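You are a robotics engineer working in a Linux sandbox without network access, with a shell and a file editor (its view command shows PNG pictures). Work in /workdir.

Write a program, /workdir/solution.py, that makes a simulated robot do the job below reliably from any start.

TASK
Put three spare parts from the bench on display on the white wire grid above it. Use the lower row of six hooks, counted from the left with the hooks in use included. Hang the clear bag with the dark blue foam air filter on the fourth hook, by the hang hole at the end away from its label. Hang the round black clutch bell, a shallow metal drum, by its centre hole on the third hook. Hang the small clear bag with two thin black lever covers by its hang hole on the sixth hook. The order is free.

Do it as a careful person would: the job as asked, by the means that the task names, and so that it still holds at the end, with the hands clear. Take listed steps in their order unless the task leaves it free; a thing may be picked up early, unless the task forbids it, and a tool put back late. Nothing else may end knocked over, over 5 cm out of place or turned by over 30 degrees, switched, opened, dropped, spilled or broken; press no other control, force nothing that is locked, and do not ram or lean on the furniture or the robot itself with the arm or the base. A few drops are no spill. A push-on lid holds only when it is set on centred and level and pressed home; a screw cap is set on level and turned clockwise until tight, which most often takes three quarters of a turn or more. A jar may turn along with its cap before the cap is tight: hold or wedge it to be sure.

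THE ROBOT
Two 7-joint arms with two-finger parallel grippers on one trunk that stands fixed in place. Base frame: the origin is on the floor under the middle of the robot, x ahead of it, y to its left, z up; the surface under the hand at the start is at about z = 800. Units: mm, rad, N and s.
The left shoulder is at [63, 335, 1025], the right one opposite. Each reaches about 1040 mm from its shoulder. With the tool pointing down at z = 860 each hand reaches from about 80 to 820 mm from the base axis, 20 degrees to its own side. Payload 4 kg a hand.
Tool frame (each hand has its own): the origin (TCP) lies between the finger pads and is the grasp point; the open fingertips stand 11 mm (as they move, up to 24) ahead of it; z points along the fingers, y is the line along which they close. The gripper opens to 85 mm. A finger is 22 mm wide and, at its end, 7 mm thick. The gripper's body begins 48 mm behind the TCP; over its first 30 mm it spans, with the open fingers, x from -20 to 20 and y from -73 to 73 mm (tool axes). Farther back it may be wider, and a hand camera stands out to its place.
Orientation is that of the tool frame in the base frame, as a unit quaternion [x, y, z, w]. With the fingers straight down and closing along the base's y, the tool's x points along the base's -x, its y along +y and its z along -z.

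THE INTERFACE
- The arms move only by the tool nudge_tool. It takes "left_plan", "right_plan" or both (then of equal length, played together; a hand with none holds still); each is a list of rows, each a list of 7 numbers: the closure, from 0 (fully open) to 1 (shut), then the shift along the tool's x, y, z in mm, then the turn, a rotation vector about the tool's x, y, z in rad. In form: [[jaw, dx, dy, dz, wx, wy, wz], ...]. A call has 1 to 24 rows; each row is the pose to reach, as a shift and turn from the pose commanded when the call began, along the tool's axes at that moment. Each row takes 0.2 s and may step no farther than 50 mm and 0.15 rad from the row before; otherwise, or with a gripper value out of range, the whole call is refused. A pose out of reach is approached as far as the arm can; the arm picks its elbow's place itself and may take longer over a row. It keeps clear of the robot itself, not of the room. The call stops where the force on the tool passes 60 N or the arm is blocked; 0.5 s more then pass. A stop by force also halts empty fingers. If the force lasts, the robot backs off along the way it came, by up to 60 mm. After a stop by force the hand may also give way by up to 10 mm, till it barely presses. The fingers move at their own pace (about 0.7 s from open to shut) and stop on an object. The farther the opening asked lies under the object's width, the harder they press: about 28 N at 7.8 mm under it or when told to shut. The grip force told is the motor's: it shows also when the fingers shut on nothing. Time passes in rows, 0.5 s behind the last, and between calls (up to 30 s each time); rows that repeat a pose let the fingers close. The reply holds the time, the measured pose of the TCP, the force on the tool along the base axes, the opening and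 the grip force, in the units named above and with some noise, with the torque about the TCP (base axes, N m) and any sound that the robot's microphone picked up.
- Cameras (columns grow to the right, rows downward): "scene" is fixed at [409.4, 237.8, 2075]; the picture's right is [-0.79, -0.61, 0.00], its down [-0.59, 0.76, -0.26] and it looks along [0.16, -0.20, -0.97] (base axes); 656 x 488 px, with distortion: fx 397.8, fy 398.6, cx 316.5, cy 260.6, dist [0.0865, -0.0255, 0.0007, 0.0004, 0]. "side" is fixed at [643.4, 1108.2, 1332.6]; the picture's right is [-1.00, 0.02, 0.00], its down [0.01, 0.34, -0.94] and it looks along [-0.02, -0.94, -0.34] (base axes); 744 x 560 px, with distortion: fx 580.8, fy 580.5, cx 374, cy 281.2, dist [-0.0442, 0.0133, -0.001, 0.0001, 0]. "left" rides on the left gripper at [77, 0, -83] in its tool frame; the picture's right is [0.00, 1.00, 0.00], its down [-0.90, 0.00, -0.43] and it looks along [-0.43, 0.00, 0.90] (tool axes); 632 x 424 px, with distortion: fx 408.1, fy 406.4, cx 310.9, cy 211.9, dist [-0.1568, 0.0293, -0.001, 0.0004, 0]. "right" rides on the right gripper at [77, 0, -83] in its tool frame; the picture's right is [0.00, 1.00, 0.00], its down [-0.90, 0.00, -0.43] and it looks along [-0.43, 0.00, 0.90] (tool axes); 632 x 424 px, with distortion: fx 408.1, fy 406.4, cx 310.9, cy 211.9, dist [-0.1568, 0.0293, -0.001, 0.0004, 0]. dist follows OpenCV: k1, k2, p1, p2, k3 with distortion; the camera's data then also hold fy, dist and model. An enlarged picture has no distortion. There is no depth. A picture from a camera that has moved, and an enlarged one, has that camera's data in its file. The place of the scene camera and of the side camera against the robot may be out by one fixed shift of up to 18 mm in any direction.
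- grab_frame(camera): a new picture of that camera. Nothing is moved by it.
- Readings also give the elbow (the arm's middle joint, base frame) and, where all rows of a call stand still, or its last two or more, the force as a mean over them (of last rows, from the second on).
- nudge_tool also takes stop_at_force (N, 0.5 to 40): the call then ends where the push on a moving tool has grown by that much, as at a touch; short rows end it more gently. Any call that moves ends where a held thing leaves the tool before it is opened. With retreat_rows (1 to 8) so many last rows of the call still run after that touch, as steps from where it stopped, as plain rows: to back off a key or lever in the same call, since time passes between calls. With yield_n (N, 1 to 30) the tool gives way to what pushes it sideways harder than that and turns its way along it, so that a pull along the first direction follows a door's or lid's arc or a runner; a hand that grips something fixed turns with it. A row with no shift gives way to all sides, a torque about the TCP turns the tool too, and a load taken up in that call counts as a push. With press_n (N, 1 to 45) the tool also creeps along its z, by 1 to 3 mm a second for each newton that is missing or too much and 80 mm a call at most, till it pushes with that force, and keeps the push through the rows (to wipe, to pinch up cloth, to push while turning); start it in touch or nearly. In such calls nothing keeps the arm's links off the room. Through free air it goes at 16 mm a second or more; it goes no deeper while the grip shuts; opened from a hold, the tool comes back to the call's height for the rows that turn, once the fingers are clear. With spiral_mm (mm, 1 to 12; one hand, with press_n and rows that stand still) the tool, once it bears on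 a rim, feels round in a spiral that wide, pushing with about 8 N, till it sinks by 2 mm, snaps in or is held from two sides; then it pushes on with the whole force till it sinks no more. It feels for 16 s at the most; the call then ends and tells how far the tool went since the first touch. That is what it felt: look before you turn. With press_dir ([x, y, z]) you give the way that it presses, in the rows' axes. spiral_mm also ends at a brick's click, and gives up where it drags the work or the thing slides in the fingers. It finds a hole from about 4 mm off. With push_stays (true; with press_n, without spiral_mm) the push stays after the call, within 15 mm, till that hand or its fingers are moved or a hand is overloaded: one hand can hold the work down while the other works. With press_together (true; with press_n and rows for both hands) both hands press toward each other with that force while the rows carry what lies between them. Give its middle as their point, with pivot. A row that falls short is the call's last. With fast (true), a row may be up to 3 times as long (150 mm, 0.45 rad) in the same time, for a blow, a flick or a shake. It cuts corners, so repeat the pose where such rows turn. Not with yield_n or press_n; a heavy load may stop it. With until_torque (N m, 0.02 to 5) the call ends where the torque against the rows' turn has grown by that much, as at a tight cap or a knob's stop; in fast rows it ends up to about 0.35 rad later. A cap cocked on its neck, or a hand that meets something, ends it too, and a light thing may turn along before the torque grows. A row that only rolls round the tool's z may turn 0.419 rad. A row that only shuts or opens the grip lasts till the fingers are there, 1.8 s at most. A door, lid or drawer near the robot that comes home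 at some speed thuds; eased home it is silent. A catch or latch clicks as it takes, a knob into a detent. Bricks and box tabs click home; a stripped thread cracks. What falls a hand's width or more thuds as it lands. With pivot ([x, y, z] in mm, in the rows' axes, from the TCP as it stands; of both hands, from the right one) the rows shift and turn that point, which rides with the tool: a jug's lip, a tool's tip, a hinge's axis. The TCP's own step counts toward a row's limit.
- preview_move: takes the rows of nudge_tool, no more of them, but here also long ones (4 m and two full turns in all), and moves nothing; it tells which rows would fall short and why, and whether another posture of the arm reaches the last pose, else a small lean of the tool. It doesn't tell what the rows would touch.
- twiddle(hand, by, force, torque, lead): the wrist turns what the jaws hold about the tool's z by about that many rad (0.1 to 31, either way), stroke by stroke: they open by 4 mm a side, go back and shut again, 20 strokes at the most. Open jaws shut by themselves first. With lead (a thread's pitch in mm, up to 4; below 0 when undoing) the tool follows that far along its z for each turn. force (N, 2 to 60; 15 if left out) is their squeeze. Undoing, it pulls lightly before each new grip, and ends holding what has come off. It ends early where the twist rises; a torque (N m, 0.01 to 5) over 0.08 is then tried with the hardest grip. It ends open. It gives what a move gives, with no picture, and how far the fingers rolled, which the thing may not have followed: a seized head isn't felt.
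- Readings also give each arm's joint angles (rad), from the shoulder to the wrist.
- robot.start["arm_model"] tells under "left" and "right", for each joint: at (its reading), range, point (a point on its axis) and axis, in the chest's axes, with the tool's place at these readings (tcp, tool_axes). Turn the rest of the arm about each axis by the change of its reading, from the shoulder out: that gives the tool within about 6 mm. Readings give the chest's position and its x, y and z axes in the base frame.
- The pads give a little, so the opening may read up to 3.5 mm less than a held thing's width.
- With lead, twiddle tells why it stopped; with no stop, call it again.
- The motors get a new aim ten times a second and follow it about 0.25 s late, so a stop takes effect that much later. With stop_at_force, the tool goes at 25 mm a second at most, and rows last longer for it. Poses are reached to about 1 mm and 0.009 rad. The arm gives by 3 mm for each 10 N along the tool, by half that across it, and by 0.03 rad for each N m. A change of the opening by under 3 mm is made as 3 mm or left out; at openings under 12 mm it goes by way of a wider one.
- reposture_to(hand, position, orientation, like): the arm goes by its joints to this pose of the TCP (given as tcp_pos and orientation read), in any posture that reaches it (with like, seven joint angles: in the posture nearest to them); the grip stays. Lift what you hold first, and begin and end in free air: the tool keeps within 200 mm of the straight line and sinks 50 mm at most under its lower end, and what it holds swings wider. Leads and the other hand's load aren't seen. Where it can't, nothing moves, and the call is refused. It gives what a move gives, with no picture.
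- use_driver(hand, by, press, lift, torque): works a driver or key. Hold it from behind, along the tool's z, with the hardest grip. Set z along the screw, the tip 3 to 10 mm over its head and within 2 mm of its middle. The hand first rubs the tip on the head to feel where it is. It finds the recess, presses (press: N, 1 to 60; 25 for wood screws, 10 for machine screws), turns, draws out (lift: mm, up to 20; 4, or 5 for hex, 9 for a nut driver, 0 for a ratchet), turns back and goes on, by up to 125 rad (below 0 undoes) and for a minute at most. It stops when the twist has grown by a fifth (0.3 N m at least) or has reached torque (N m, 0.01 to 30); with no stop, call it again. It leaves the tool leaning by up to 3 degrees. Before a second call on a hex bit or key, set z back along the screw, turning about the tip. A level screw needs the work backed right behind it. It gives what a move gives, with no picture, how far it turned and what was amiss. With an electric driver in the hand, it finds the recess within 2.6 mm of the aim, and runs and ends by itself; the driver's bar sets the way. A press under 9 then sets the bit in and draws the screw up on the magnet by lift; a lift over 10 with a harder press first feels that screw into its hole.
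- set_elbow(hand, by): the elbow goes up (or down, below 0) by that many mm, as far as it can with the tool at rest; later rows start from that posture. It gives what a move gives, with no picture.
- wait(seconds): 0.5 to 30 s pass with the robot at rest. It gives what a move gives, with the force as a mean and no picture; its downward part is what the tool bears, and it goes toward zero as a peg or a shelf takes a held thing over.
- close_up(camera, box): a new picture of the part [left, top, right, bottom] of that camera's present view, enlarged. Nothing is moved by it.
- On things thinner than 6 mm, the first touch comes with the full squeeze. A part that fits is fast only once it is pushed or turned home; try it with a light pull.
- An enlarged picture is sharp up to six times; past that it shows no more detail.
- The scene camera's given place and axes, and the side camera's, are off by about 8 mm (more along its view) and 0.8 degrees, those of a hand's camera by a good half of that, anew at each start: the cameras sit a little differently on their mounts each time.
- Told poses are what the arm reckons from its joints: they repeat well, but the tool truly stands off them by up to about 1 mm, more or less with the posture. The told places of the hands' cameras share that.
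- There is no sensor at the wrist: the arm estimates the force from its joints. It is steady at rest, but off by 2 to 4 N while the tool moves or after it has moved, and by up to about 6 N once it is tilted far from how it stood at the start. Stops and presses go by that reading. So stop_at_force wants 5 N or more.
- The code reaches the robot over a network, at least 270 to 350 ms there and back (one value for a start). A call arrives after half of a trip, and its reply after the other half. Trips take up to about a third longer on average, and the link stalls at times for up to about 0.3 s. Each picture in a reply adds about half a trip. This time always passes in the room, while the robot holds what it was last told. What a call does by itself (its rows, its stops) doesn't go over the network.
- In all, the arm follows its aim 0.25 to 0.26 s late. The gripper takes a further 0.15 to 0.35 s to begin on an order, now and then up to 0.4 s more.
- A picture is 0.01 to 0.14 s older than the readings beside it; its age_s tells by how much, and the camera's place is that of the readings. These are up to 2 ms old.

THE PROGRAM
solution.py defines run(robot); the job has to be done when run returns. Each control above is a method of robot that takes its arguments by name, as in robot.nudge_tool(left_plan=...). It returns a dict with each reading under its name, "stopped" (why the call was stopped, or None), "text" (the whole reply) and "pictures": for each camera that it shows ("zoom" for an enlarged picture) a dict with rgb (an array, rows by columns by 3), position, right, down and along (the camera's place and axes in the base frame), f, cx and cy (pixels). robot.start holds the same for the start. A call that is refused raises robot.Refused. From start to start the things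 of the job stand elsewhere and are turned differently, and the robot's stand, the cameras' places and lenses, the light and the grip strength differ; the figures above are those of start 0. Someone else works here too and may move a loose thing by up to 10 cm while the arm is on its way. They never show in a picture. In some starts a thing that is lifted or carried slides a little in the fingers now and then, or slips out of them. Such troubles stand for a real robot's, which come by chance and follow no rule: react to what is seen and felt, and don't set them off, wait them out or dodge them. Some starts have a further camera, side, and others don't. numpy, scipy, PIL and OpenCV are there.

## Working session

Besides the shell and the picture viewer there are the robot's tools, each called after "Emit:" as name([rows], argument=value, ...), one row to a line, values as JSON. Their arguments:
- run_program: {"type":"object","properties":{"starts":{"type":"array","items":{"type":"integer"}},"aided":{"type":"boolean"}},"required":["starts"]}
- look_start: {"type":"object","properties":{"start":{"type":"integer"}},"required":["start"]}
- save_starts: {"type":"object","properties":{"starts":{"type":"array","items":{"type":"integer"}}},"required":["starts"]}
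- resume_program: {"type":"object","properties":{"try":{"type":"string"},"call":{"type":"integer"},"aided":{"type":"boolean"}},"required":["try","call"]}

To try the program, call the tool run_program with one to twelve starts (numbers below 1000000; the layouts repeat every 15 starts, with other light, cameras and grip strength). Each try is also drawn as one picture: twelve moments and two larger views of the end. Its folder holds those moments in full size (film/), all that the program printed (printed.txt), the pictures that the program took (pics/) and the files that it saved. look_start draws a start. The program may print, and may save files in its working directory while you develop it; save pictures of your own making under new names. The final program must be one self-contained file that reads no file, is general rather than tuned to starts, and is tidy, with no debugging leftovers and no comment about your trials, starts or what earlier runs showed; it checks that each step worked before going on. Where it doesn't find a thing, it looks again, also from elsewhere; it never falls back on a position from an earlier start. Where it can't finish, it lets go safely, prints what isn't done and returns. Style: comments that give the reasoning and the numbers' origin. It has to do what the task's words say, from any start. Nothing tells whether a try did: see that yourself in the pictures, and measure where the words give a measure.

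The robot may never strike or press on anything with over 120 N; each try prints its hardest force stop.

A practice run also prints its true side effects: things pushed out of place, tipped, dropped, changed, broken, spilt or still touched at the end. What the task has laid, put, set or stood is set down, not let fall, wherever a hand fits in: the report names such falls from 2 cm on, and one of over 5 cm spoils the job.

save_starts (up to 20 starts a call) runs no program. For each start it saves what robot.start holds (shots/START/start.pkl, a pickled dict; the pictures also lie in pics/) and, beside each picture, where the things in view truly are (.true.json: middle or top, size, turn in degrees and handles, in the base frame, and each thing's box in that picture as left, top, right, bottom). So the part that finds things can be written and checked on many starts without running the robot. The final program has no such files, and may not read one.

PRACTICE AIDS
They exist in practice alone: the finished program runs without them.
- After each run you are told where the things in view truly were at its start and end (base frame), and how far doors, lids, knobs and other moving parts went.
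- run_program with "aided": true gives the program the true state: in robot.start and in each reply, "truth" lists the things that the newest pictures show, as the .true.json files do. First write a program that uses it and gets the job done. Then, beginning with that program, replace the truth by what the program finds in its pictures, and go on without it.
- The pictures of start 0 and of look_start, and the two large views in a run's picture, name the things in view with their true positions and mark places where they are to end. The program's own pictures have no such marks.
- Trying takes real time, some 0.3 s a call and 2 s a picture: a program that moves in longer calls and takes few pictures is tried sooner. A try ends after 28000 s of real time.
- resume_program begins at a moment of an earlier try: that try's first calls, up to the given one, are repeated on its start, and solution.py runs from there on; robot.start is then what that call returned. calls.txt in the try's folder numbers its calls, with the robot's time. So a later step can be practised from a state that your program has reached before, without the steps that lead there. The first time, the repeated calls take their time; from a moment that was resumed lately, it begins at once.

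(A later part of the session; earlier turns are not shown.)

```bash
cd /workdir; ls; wc -l src/*.py; cat src/00*.py src/10*.py src/20*.py 2>/dev/null
```

```text
dev
pics
runs
shots
solution.py
src
start0
   73 src/10_head.py
  156 src/20_view.py
  176 src/30_shapes.py
   85 src/40_hooks.py
  185 src/45_parts.py
  145 src/50_arm.py
  381 src/60_job.py
 1201 total
"""Hang three spare parts from the bench on the lower hooks of the wire grid.

Everything is seen with the hand cameras. Each is first calibrated against its
own fingers. Parts and hooks are then found by fitting their known shapes to
the pictures, and a hole is led along the measured wire of its hook.

Units are mm and rad. A pose is a 4x4 matrix.
"""
import math

import cv2
import numpy as np
from scipy.ndimage import gaussian_filter1d, map_coordinates, maximum_filter
from scipy.optimize import least_squares
from scipy.spatial.transform import Rotation

DEG = math.pi / 180
X, Y, Z = np.eye(3)
inv = np.linalg.inv


class Trouble(Exception):
    """A step did not work out."""


# ------------------------------------------------------------------ geometry

def pose(position=(0, 0, 0), axes=np.eye(3)):
    matrix = np.eye(4)
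    matrix[:3, :3], matrix[:3, 3] = axes, position
    return matrix


def turn(rotvec):
    return Rotation.from_rotvec(rotvec).as_matrix()


def rotvec_of(matrix):
    return Rotation.from_matrix(matrix[:3, :3]).as_rotvec()


def twist(six):
    """The pose for a shift and a rotation vector."""
    return pose(six[:3], turn(six[3:]))


def place(matrix, points):
    return np.asarray(points, float) @ matrix[:3, :3].T + matrix[:3, 3]


def unit(vectors):
    vectors = np.asarray(vectors, float)
    return vectors / np.linalg.norm(vectors, axis=-1, keepdims=True)


def wrap(angle):
    return (angle + math.pi) % (2 * math.pi) - math.pi


def attitude(heading, pitch=0.0):
    """Tool axes: fingers down and the camera toward `heading`, then raised toward it by `pitch`."""
    return turn(Z * heading) @ turn(-Y * pitch) @ np.diag([1.0, -1.0, -1.0])


def heading_of(matrix):
    return math.atan2(matrix[1, 0], matrix[0, 0])


def gap(a, b):
    """Distance and angle between two poses."""
    return np.linalg.norm(a[:3, 3] - b[:3, 3]), np.linalg.norm(rotvec_of(inv(a) @ b))


# ------------------------------------------------------------------ pictures

def told_pose(picture):
    axes = np.column_stack([picture[key] for key in ("right", "down", "along")])
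    return pose(picture["position"], Rotation.from_matrix(axes).as_matrix())


class View:
    """A picture with its lens, the pose of its camera and that of the fingers in it."""

    def __init__(self, picture, camera, tool=np.eye(4), opening=85.0):
        self.picture, self.camera, self.tool, self.opening = picture, camera, tool, opening
        self.rgb = np.asarray(picture["rgb"], np.float32)
        self.grey = self.rgb.mean(axis=2)
        # Red and green alone set the blue foam off best, and serve for the rest as well.
        self.warm = self.rgb[..., :2].mean(axis=2)
        self.focal = np.array([picture["f"], picture.get("fy", picture["f"])])
        self.middle = np.array([picture["cx"], picture["cy"]])
        self.dist = np.array(picture.get("dist", np.zeros(5)), float)
        self.size = np.array(self.grey.shape[::-1])

    @property
    def eye(self):
        return self.camera[:3, 3]

    def scale_at(self, point):
        """Pixels to the mm."""
        return self.focal[0] / np.linalg.norm(point - self.eye)

    def project(self, points):
        local = (np.asarray(points, float) - self.eye) @ self.camera[:3, :3]
        depth = np.maximum(local[..., 2], 1e-3)
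        # The lens formula folds back far outside the picture, hence the clip.
        x, y = (np.clip(local[..., k] / depth, -1.5, 1.5) for k in (0, 1))
        k1, k2, p1, p2, k3 = self.dist
        r2 = x * x + y * y
        gain = 1 + r2 * (k1 + r2 * (k2 + r2 * k3))
        bent = (x * gain + 2 * p1 * x * y + p2 * (r2 + 2 * x * x),
                y * gain + 2 * p2 * x * y + p1 * (r2 + 2 * y * y))
        return np.stack(bent, axis=-1) * self.focal + self.middle

    def inside(self, pixels, margin=3):
        return ((pixels >= margin) & (pixels <= self.size - 1 - margin)).all(axis=-1)

    def flatten(self, image, plane, xs, ys):
        """An image of this view laid onto a plane's x (rows) and y (columns), and where it is covered."""
        grid = np.stack(np.meshgrid(xs, ys, [0.0], indexing="ij"), axis=-1)[:, :, 0]
        pixels = self.project(place(plane, grid)).astype(np.float32)
        flat = cv2.remap(image, pixels, None, cv2.INTER_LINEAR, borderMode=cv2.BORDER_REPLICATE)
        return flat, self.inside(pixels)


def sample(image, pixels):
    return map_coordinates(image, [pixels[..., 1], pixels[..., 0]], order=1, mode="nearest")


class Outline:
    """Points on the lines of a shape, each with the line's direction and its brighter side."""

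    def __init__(self, points, along, bright):
        self.points, self.along, self.bright = (np.asarray(a, float) for a in (points, along, bright))

    @classmethod
    def line(cls, start, end, bright, count):
        return cls(np.linspace(start, end, count), [unit(np.subtract(end, start))] * count,
                   [bright] * count)

    @classmethod
    def join(cls, parts):
        return cls(*(np.vstack([getattr(part, key) for part in parts])
                     for key in ("points", "along", "bright")))

    def only(self, keep):
        return Outline(self.points[keep], self.along[keep], self.bright[keep])

    def mirrored(self):
        flip = np.array([1, -1, 1])
        return Outline.join([self, Outline(self.points * flip, self.along * flip, self.bright * flip)])

    def seen(self, view, where):
        """Pixels, with the directions along the line and across it, for the shape at `where`."""
        pixels = view.project(place(where, self.points))
        along = unit(view.project(place(where, self.points + 0.1 * self.along)) - pixels + 1e-12)
        across = along[:, ::-1] * [1, -1]
        side = view.project(place(where, self.points + 0.1 * self.bright)) - pixels
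        return pixels, along, across * np.where((side * across).sum(axis=1) < 0, -1, 1)[:, None]


def profiles(image, pixels, along, across, offsets, spread=1.5):
    """Brightness across a line at each of its points, averaged a little along it."""
    spots = (pixels[:, None, None] + offsets[None, :, None, None] * across[:, None, None]
             + np.linspace(-spread, spread, 4)[None, None, :, None] * along[:, None, None])
    return sample(image, spots).mean(axis=2)


def peaks(response, offsets):
    """Place of each row's greatest value, between the samples."""
    rows = np.arange(len(response))
    best = response[:, 1:-1].argmax(axis=1) + 1
    before, top, after = (response[rows, best + k] for k in (-1, 0, 1))
    shift = np.clip(0.5 * (before - after) / np.minimum(before - 2 * top + after, -1e-9), -1, 1)
    return offsets[best] + shift * (offsets[1] - offsets[0])


def find_steps(image, pixels, along, across, reach, either_way=False, fade=0.0):
    """Offset of the sharpest step from dark to bright within `reach` pixels.

    A step at the end of that reach counts less by the share `fade`.
    """
    offsets = np.arange(-reach - 3, reach + 3.01, 0.25)
    slope = gaussian_filter1d(profiles(image, pixels, along, across, offsets), 3.5, axis=1, order=1)
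    if either_way:
        slope = np.maximum(slope, -0.6 * slope)
    slope *= 1 - fade * np.abs(offsets) / reach
    return peaks(slope[:, 12:-12], offsets[12:-12])


# One open finger in the tool frame, measured in close pictures: the end and the far edge
# of its pad, its tip, the three borders of its light grey side and the back of its body.
FINGERS = Outline.join([
    Outline.line((-6, 42.5, 11), (6, 42.5, 11), -Y, 12),
    Outline.line((-10.75, 42.45, -22), (-10.75, 42.5, 4), -Y, 20),
    Outline.line((9.5, 43.5, 9.76), (9.5, 48.5, 9.76), X, 6),
    Outline.line((11, 49.1, -24), (11, 49.1, -2), -Y, 16),
    Outline.line((11, 44.0, -24), (11, 44.0, 6), Y, 16),
    Outline.line((11, 45, -26.35), (11, 48.5, -26.35), Z, 5),
    Outline.line((7.5, 55.5, -23), (7.5, 55.5, -15), Y, 8),
]).mirrored()


def calibrate(picture, told_mount):
    """The camera's true pose on the tool, from the open fingers; also the share of their edges met."""
    view = View(picture, told_mount)
    pixels, _, across = FINGERS.seen(view, np.eye(4))
    shade = cv2.GaussianBlur(np.log(view.grey + 15), (0, 0), 1.2)
    # The camera sits within some 12 mm sideways and 24 mm along its view of the told place.
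    shifts = np.stack(np.meshgrid(*[np.arange(-12, 12.1, 0.75)] * 2, np.arange(-24, 25, 2.0)), -1)
    shifts = shifts.reshape(-1, 3)
    spots = view.project(FINGERS.points[::2] - (shifts @ told_mount[:3, :3].T)[:, None])
    contrast = sample(shade, spots + 2.5 * across[::2]) - sample(shade, spots - 2.5 * across[::2])
    offset = np.r_[shifts[np.clip(contrast, -0.5, 0.5).mean(axis=1).argmax()], 0, 0, 0]
    for reach in (5, 3, 2):
        view.camera = told_mount @ twist(offset)
        pixels, along, across = FINGERS.seen(view, np.eye(4))
        found = pixels + across * find_steps(view.grey, pixels, along, across, reach)[:, None]

        def misfit(six):
            view.camera = told_mount @ twist(six)
            error = ((view.project(FINGERS.points) - found) * across).sum(axis=1)
            return np.r_[error / 0.25, six / [8, 8, 12, 0.01, 0.01, 0.01]]

        fit = least_squares(misfit, offset, loss="cauchy", x_scale=[1, 1, 1, 0.01, 0.01, 0.01])
        offset = fit.x
    return told_mount @ twist(offset), np.mean(np.abs(fit.fun[:-6]) < 2.5)
```

```bash
cd /workdir; cat src/30*.py src/40*.py src/45*.py
```

```text
# ------------------------------------------------------------------ fitting the parts

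def silhouette(corners, eye, spacing=2.0):
    """The outline of a convex solid as it is seen from `eye`."""
    centre = corners.mean(axis=0)
    ahead = unit(centre - eye)
    right = unit(np.cross(ahead, np.eye(3)[np.abs(ahead).argmin()]))
    local = (corners - eye) @ np.column_stack([right, np.cross(ahead, right), ahead])
    flat = (1000 * local[:, :2] / local[:, 2:]).astype(np.float32)
    ring = corners[cv2.convexHull(flat, returnPoints=False).ravel()]
    sides = np.roll(ring, -1, axis=0) - ring
    lengths = np.linalg.norm(sides, axis=1)
    ends = np.cumsum(lengths)
    marks = np.arange(spacing / 2, ends[-1], spacing)
    k = np.searchsorted(ends, marks)
    along = sides[k] / lengths[k, None]
    points = ring[k] + along * (marks - ends[k] + lengths[k])[:, None]
    outward = unit(np.cross(along, points - eye))
    return Outline(points, along, outward * np.sign(((points - centre) * outward).sum(axis=1))[:, None])


def joint_outline(solids, eye, spacing=2.0):
    """The outline of several convex solids, without the lines where they overlap."""
    outlines, kept = [silhouette(solid, eye, spacing) for solid in solids], []
    for outline in outlines:
        hidden = np.zeros(len(outline.points), bool)
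        for other in outlines:
            if other is not outline:
                beyond = ((outline.points[:, None] - other.points) * other.bright).sum(axis=2)
                hidden |= (beyond < -0.03).all(axis=1)
        kept.append(outline.only(~hidden))
    return Outline.join(kept)


def circle(count):
    angles = np.linspace(0, 2 * math.pi, count, endpoint=False)
    return np.cos(angles), np.sin(angles)


def ball(centre, radius, count=600):
    """Points spread evenly over a sphere, along a golden-angle spiral."""
    k = np.arange(count) + 0.5
    z = 1 - 2 * k / count
    around = np.sqrt(1 - z * z)
    return centre + radius * np.column_stack([around * np.cos(2.399963 * k), around * np.sin(2.399963 * k), z])


def rounded_box(middle, half_sizes, radius):
    corner = ball(0, radius)
    return middle + corner + np.sign(corner) * (np.array(half_sizes) - radius)


def rod(y, sections):
    """A solid of revolution along x, from (x, radius) pairs."""
    cos, sin = circle(48)
    return np.vstack([np.column_stack([np.full(48, x), y + r * cos, r * sin]) for x, r in sections])


def behind_fingers(view, points):
    """Which points the fingers may hide: each is taken as a box a little larger than it is."""
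    to_tool = inv(view.tool)
    eye, points = place(to_tool, view.eye), place(to_tool, points)
    # The fingers lie within 150 mm of the camera.
    rays = unit(points - eye) * np.minimum(np.linalg.norm(points - eye, axis=1), 150)[:, None]
    path = eye + np.linspace(0.3, 0.99, 60)[:, None, None] * rays
    out = np.abs(path[..., 1]) - view.opening / 2
    tip = fingertip(view.opening)
    pad = (np.abs(path[..., 0]) < 12.5) & (out > -1.0) & (out < 15) & (path[..., 2] < tip + 1)
    link = (np.abs(path[..., 0]) < 21) & (out > -1.0) & (path[..., 2] < tip - 33)
    return (pad | link).any(axis=0)


def fingertip(opening):
    """How far the tips stand ahead of the TCP: they swing forward from 11 to 24 mm as they shut."""
    return 24 - 13 * (opening / 85) ** 2.5


class Shape:
    """Something of known form that is darker than what lies round it."""

    solids = []
    tolerance = 0.8         # how far its true outline may lie from the model's
    either_way = False      # whether its borders may be the brighter side, too

    def outline(self, eye):
        return joint_outline(self.solids, eye)

    def shade(self, view, blur):
        """The image for searching. The logarithm evens out shadows and exposure."""
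        return cv2.GaussianBlur(np.log(view.warm + 25), (0, 0), blur)

    def sharp(self, view):
        """The image for fitting. Plain brightness leaves a blurred edge in its place."""
        return view.warm

    def visible(self, view, where):
        outline = self.outline(place(inv(where), view.eye))
        points = place(where, outline.points)
        return outline.only(view.inside(view.project(points), 6) & ~behind_fingers(view, points))

    def best_shift(self, views, where, shifts, depth):
        """Of the given twists of `where`, the one with most contrast `depth` mm either side of the outline."""
        # Among equals the smallest twist wins.
        score, turns = -1e-4 * np.linalg.norm(shifts * [1, 1, 1, 50, 50, 50], axis=1), turn(shifts[:, 3:])
        for view in views:
            outline = self.visible(view, where)
            outline = outline.only(slice(None, None, 1 + len(outline.points) // 70))
            shade = self.shade(view, max(0.4 * depth * view.scale_at(where[:3, 3]), 0.7))
            outer, inner = (
                sample(shade, view.project(place(where, np.einsum(
                    "kij,nj->kni", turns, outline.points + side * outline.bright) + shifts[:, None, :3])))
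                for side in (depth, -depth))
            score += capped(outer - inner).sum(axis=1) / max(len(outline.points), 1)
        return where @ twist(shifts[score.argmax()])

    def fit(self, views, guess, spread, reaches=(8, 5, 3, 2)):
        """Pull the outline onto the edges in the views, looking `reaches` pixels far in turn.

        `spread` tells how far each of the six degrees of freedom may be from the guess.
        Returns the pose and how well it matches.
        """
        spread, offset = np.asarray(spread, float), np.zeros(6)
        for reach in reaches:
            where, matches = guess @ twist(offset), []
            for view in views:
                outline = self.visible(view, where)
                if len(outline.points) < 20:
                    return guess, 0.0
                pixels, along, across = outline.seen(view, where)
                steps = find_steps(self.sharp(view), pixels, along, across, reach, self.either_way)
                matches.append((view, outline.points, pixels + across * steps[:, None], across))

            def misfit(six):
                moved = guess @ twist(six)
                return np.concatenate([((view.project(place(moved, points)) - found) * across).sum(axis=1)
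                                       for view, points, found, across in matches])

            def cost(six):
                # Cauchy's loss for the edges, since creases and glints in the film give false ones.
                error = misfit(six) / (0.25 * reach)
                return np.r_[np.sign(error) * np.sqrt(np.log1p(error ** 2)), six / spread]

            offset = least_squares(cost, offset, x_scale=[1, 1, 1, 0.01, 0.01, 0.01], max_nfev=25).x
        where = guess @ twist(offset)
        return where, np.mean([self.match(view, where) for view in views])

    def match(self, view, where):
        """The share of the outline that lies on an edge with the darker side inward.

        Ends count as much as sides, since the long sides still fit where a bag has moved lengthwise.
        """
        outline = self.visible(view, where)
        if len(outline.points) < 20:
            return 0.0
        pixels, along, across = outline.seen(view, where)
        near = max(1.2, self.tolerance * view.scale_at(where[:3, 3]))
        # Far steps fade, or a grid wire just behind the outline would take its place.
        steps = find_steps(self.sharp(view), pixels, along, across, round(3 * near), self.either_way, 0.6)
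        shade, aside = self.shade(view, 0.6 * near), 2 * near * across
        met = (np.abs(steps) < near) & (sample(shade, pixels + aside) - sample(shade, pixels - aside) > 0.1)
        sides = np.rint(np.arctan2(outline.bright[:, 1], outline.bright[:, 0]) / (90 * DEG)) % 4
        return np.mean([met[sides == k].mean() for k in range(4) if (sides == k).sum() >= 5])


def capped(contrast):
    """With a cap, a whole faint outline counts for more than half of a strong one."""
    return np.clip(contrast, -0.3, 0.4)


def twists(**ranges):
    """All combinations of x, y, z, rx, ry and rz, each given as (lowest, highest, step)."""
    limits = [ranges.get(name, (0, 0, 1)) for name in ("x", "y", "z", "rx", "ry", "rz")]
    axes = [np.arange(low, high + step / 2, step) for low, high, step in limits]
    return np.stack(np.meshgrid(*axes, indexing="ij"), axis=-1).reshape(-1, 6).astype(float)


# ------------------------------------------------------------------ the hooks

# A hook as measured in close pictures. Its frame lies in the bend, with x along the level
# wire toward the wall. The stub rises to a small ball at TIP.
WIRE_RADIUS, WIRE_LENGTH = 1.7, 100.0
TIP = np.array([-9.55, 0.0, 9.2])
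WIRE = np.vstack([np.linspace(TIP, 0 * X, 28), np.linspace(0 * X, WIRE_LENGTH * X, 201)])
# The six hooks of a row sit on every third 50 mm mesh of the grid.
HOOK_PITCH, HOOKS_IN_ROW = 150.0, 6


def creaminess(view, blur):
    """The hooks are as bright as the wall and the grid, but a little more yellow."""
    red, green, blue = cv2.split(cv2.GaussianBlur(view.rgb, (0, 0), blur) + 1)
    return np.log((red + green) / (2 * blue))


class Hook(Shape):
    solids = [np.vstack([ball(0, WIRE_RADIUS), ball(WIRE_LENGTH * X, WIRE_RADIUS)]),
              np.vstack([ball(0, WIRE_RADIUS), ball(TIP, WIRE_RADIUS)]), ball(TIP, 1.85)]
    # Its borders are mostly darker than the wall, but brighter than the shadows on it.
    either_way, tolerance = True, 0.5

    def outline(self, eye):
        """Only the front, so that the stub has its weight against the wire."""
        outline = joint_outline(self.solids, eye, spacing=0.7)
        return outline.only(outline.points[:, 0] < 25)

    def shade(self, view, blur):
        # The step in creaminess is about 0.04; this brings it to the size of the parts' contrast.
        return -10 * creaminess(view, blur)


def wire_evidence(views, xs, ys, zs):
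    """For each height, depth and side, how much a level wire seems to begin there."""
    total, seen = np.zeros((2, len(zs), len(xs), len(ys)), np.float32)
    wire = np.arange(xs[0], xs[-1] + WIRE_LENGTH, xs[1] - xs[0])
    length, aside = len(wire) - len(xs), round(5 / (ys[1] - ys[0]))
    for view in views:
        cream = creaminess(view, 1.0)
        for k, z in enumerate(zs):
            flat, inside = view.flatten(cream, pose(z * Z), wire, ys)
            # A wire is creamier than what lies 5 mm to either side. The cap keeps print from winning.
            ridge = flat - np.maximum(np.roll(flat, aside, axis=1), np.roll(flat, -aside, axis=1))
            sums = np.cumsum(np.clip(ridge, -0.01, 0.025), axis=0)
            whole = inside[:-length] & inside[length:]
            total[k] += whole * (sums[length:] - sums[:-length]) / length
            seen[k] += whole
    return total / np.maximum(seen, 3)


def goods_under(views, bend):
    """Whether something coloured or dark hangs in front of the white wall under this place."""
    plane = pose(bend + WIRE_LENGTH * 0.7 * X, turn(-Y * 90 * DEG))
    shares = []
    for view in sorted(views, key=lambda view: abs(view.eye[1] - bend[1]))[:3]:
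        colour = np.log(cv2.GaussianBlur(view.rgb, (0, 0), 1.5) + 10)
        wall = np.median(colour[:view.size[1] // 2], axis=(0, 1))
        flat, inside = view.flatten(colour - wall, plane, np.arange(-70, -15, 2), np.arange(-25, 26, 2))
        # Shadows on the wall darken it by up to 0.5 and tint it by up to 0.1.
        tinted = np.ptp(flat, axis=2) > 0.13
        shares.append(np.mean(inside & (tinted | (flat.mean(axis=2) < -0.8))))
    return np.median(shares) > 0.35


def find_row(views, free):
    """Rough places of the lower row's bends, from the left, or None if the count does not come out.

    The wires give the line and the phase of the row. Along it, a hook counts where its wire
    shows or where goods hang, which may hide the wire. The hooks numbered `free` must be bare.
    """
    xs, ys, zs = np.arange(820, 1100, 8.0), np.arange(-675, 825, 1.5), np.arange(1000, 1280, 2.0)
    evidence = maximum_filter(wire_evidence(views, xs, ys, zs), size=(3, 1, 3))
    teeth = evidence.reshape(len(zs), len(xs), -1, round(HOOK_PITCH / (ys[1] - ys[0])))
    k, i, phase = np.unravel_index(np.maximum(teeth, 0).sum(axis=2).argmax(), teeth[:, :, 0].shape)
    bends = [np.array([xs[i], y, zs[k]]) for y in ys[phase::teeth.shape[3]][::-1]]
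    # A bare wire scores 0.007 to 0.018; wall, grid and shadows stay under 0.002.
    wires = teeth[k, i, ::-1, phase] > 0.0035
    goods = np.array([goods_under(views, bend) for bend in bends])
    rows = [bends[first:first + HOOKS_IN_ROW] for first in range(len(bends) - HOOKS_IN_ROW + 1)
            if (wires | goods)[first:first + HOOKS_IN_ROW].all()
            and all((wires & ~goods)[first + number - 1] for number in free)]
    return rows[0] if len(rows) == 1 else None


# ------------------------------------------------------------------ the parts

BENCH = 800.0
# From close by an outline matches to over 0.8 in its place, and to under 0.7 out of it.
SURE = 0.73


def corners(half_length, half_width):
    return np.array([[x, y, 0] for x in (-half_length, half_length) for y in (-half_width, half_width)])


class Part(Shape):
    """A part's frame lies in its middle, z up as it lies on the bench, x toward a bag's hang hole.

    All sizes were measured in close pictures. The bags keep their shape and their holes
    hardly show, so a bag's pose is read from the dark goods in it.
    """

    name, hook, side = "", 0, ""
    rest = 8.0              # height of the frame above the bench
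    rim = 0.0               # height of the outline in the frame
    hole = np.zeros(3)      # middle of the hole
    bore = 1.0              # half its length
    play = 2.0              # half its width, less the wire's radius
    floor = 1.2             # height of what the fingertips come down on
    spare = -0.5            # what the tips keep from it once they are shut
    extent = np.zeros(3)    # corners of all that is looked at
    core = (0.0, 0.0)       # x and y of a corner well inside the dark area
    grasp = 0.0             # x of the grasp
    width = 0.0             # what the opening reads on it
    gape = 85.0             # opening on the way down
    # The pitch at which it meets its hook. A bag's grip is only 7 mm deep, and the nearer upright
    # it is, the less of that a slide uses up. At 80 degrees the stub still has 1 mm of play.
    meet = 80 * DEG
    is_round = False

    def __init__(self):
        self.home = None        # a clear place where it has lain flat
        self.last_near = None   # where the hand was after its last attempt on it

    def rightness(self, view, where):
        """What speaks for this way round, apart from the outline."""
        return 0.0

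    def colour_fits(self, red, green, blue):
        """Black. Each colour is given as a share of the bench's, which takes out the light's cast."""
        return (red < 0.65) & (green > 0.85 * red) & (green < 1.45 * red)

    def candidates(self, view, count=3):
        """The poses on the bench at which the picture has most of the outline."""
        step, depth, margin = 2.5, 3.5, 36
        span = 1.1 * (view.eye[2] - BENCH) + margin * step
        middle = view.eye + view.camera[:3, 2] * (view.eye[2] - BENCH) / -view.camera[2, 2]
        xs, ys = (np.arange(middle[k] - span, middle[k] + span, step) for k in (0, 1))
        shade = self.shade(view, max(1.5 * view.scale_at(middle), 0.7))
        flat, inside = view.flatten(shade, pose((BENCH + self.rest + self.rim) * Z), xs, ys)
        outline = self.outline(3000 * Z)
        outline = outline.only(np.linspace(0, len(outline.points) - 1, 44).astype(int))
        rows, columns = np.array(flat.shape) - 2 * margin
        headings = np.arange(0, 1 if self.is_round else 180, 4) * DEG
        scores = np.zeros((len(headings), rows, columns), np.float32)
        for score, heading in zip(scores, headings):
            outer, inner = (np.rint((outline.points + side * outline.bright) @ turn(Z * heading).T / step)
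                            .astype(int)[:, :2] + margin for side in (depth, -depth))
            for (a, b), (c, d) in zip(outer, inner):
                score += capped(flat[a:a + rows, b:b + columns] - flat[c:c + rows, d:d + columns])
        best = scores.max(axis=0) * inside[margin:-margin, margin:-margin] / len(outline.points)
        best, found = cv2.GaussianBlur(best, (0, 0), 0.7), []
        # A whole outline scores 0.4.
        while len(found) < count and best.max() > 0.2:
            i, j = np.unravel_index(best.argmax(), best.shape)
            found.append(pose([xs[i + margin], ys[j + margin], BENCH + self.rest],
                              turn(Z * headings[scores[:, i, j].argmax()])))
            cv2.circle(best, (int(j), int(i)), 8, 0, -1)
        return found

    def in_view(self, view, where):
        """Whether most of the outline is in the picture and clear of the fingers."""
        whole = self.outline(place(inv(where), view.eye))
        return len(self.visible(view, where).points) > 0.7 * len(whole.points)

    def has_colour(self, view, where):
        """Whether six patches of it have the right colour, save one that may glint."""
        patch = twists(x=(-3, 3, 1.5), y=(-3, 3, 1.5))[:, :3]
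        centres = np.array([[[x * self.core[0], y * self.core[1], 0]] for x in (-1, 0, 1) for y in (-1, 1)])
        pixels = view.project(place(where, centres + patch))
        colours = [np.median(sample(channel, pixels), axis=1) / np.percentile(channel, 70)
                   for channel in cv2.split(view.rgb + 3)]
        return self.colour_fits(*colours).sum() >= 5

    def fit_lying(self, view, guess, give=1):
        """The pose near the guess, the right way round, and the share of the outline met."""
        results, spread = [], [3, 3, 3 * give, 0.02 * give, 0.02 * give, 0.05]
        for half_turn in (0,) if self.is_round else (0, math.pi):
            where = guess @ pose(axes=turn(Z * half_turn))
            shifts = twists(x=(-6, 6, 1.5), y=(-4.5, 4.5, 1.5), rz=(-3 * DEG, 3 * DEG, 1.5 * DEG))
            where = self.best_shift([view], where, shifts, depth=2.0)
            where, share = self.fit([view], where, spread, (6, 4, 3, 2))
            results.append((share + self.rightness(view, where), share, where))
        _, share, where = max(results, key=lambda result: result[0])
        return where, share

    def fit_fallen(self, view, guess):
        """The same for a part that may have come to lean on other things, which are up to 50 mm high."""
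        result = self.fit_lying(view, guess)
        if result[1] > 0.85:
            return result
        tilts = twists(x=(-9, 9, 3), y=(-6, 6, 2), rx=(-24 * DEG, 24 * DEG, 12 * DEG),
                       ry=(-36 * DEG, 36 * DEG, 12 * DEG), rz=(-6 * DEG, 6 * DEG, 6 * DEG))
        # Raised along the line of sight, it keeps its place in the picture.
        sight = view.eye - guess[:3, 3]
        guesses = [self.best_shift([view], pose(sight * rise / sight[2]) @ guess, tilts, 2.0) for rise in (8, 20, 32)]
        return max([result] + [self.fit_lying(view, where, give=5) for where in guesses], key=lambda result: result[1])

    def fit_held(self, view, guess):
        """The pose near the guess for a part that may have slid between the pads and pivoted on them."""
        results = []
        wide = twists(x=(-24, 8, 2), z=(-12, 8, 2), ry=(-16 * DEG, 16 * DEG, 4 * DEG))
        fine = twists(x=(-3, 3, 0.75), z=(-5, 5, 1), ry=(-6 * DEG, 6 * DEG, 2 * DEG))
        for where in (guess, self.best_shift([view], guess, wide, 1.5)):
            where = self.best_shift([view], where, fine, 0.6)
            results.append(self.fit([view], where, [3, 1, 3, 0.02, 0.08, 0.03], (4, 3, 2)))
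        return max(results, key=lambda result: result[1])


class Filter(Part):
    name, hook, side = "the bag with the air filter", 4, "left"
    solids = [rounded_box([2, 0, 0], [65.9, 39.95, 7.55], 6.7)]
    rest, hole, extent, core = 8.4, np.array([98.5, 0, 0]), corners(100, 45), (45, 20)
    # As near the middle as leaves the hole, and with it the hook, in the camera's view.
    grasp, width = 28.0, 80.0

    def rightness(self, view, where):
        """The white and blue label lies beyond the foam at the end away from the hole."""
        red, _, blue = cv2.split(view.rgb + 10)
        blueness = np.log(blue / red)
        ends = [view.flatten(blueness, where, sign * np.arange(76, 97), np.arange(-38, 39)) for sign in (-1, 1)]
        # An end that is out of the picture counts as midway between wood and label.
        label, hole = (np.median(flat[inside]) if inside.mean() > 0.3 else np.median(blueness) + 0.2
                       for flat, inside in ends)
        return 3 * (label - hole)

    def colour_fits(self, red, green, blue):
        """Dark blue: green is up to 1.3 times red in the foam, and over 1.6 in the ink pad and the tray."""
        return (blue > 1.45 * green) & (green < 1.47 * red)


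class Covers(Part):
    name, hook, side = "the bag of lever covers", 6, "right"
    # The covers taper away from the hole, which tells the way round.
    solids = [rod(y, [(47.5, 8.0), (-42, 6.85), (-44.3, 6.05), (-46.6, 3.7)]) for y in (-12, 12)]
    hole, extent, core = np.array([60.6, 0, 0]), corners(55, 25), (28, 12)
    width, gape = 40.0, 52.0


class Bell(Part):
    name, hook, side = "the clutch bell", 3, "left"
    rest, rim, extent, core = 12.0, 12.0, corners(45, 45), (22, 18)
    # It is held by its hub, with both fingers in the drum: the bore then lies free between them.
    hole, bore, play, floor = np.array([0, 0, -3.0]), 9.0, 4.5, -9.0
    # The hub sits 4 mm off the pads' middle, on the side that will be up, which leaves room to slide.
    grasp, width, gape, spare = -4.0, 21.3, 42.0, 1.0
    # The long bore must lean about halfway between the stub (44 degrees) and the level wire.
    meet = 65 * DEG
    is_round = True

    def outline(self, eye):
        """The inner border of the rim, where the black inside meets the brighter edge."""
        cos, sin = circle(120)
        outward = np.column_stack([cos, sin, 0 * cos])
        return Outline(42.17 * outward + self.rim * Z, np.cross(Z, outward), outward)

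    def fit_held(self, view, guess):
        return Part.fit_held(BellBeforeWall(), view, guess)


class BellBeforeWall(Bell):
    def sharp(self, view):
        """Bright tones are pressed together, or the rim's outer border, 1.3 mm off, would win."""
        return view.warm / (view.warm + 15)

    def shade(self, view, blur):
        return cv2.GaussianBlur(self.sharp(view), (0, 0), blur)
```

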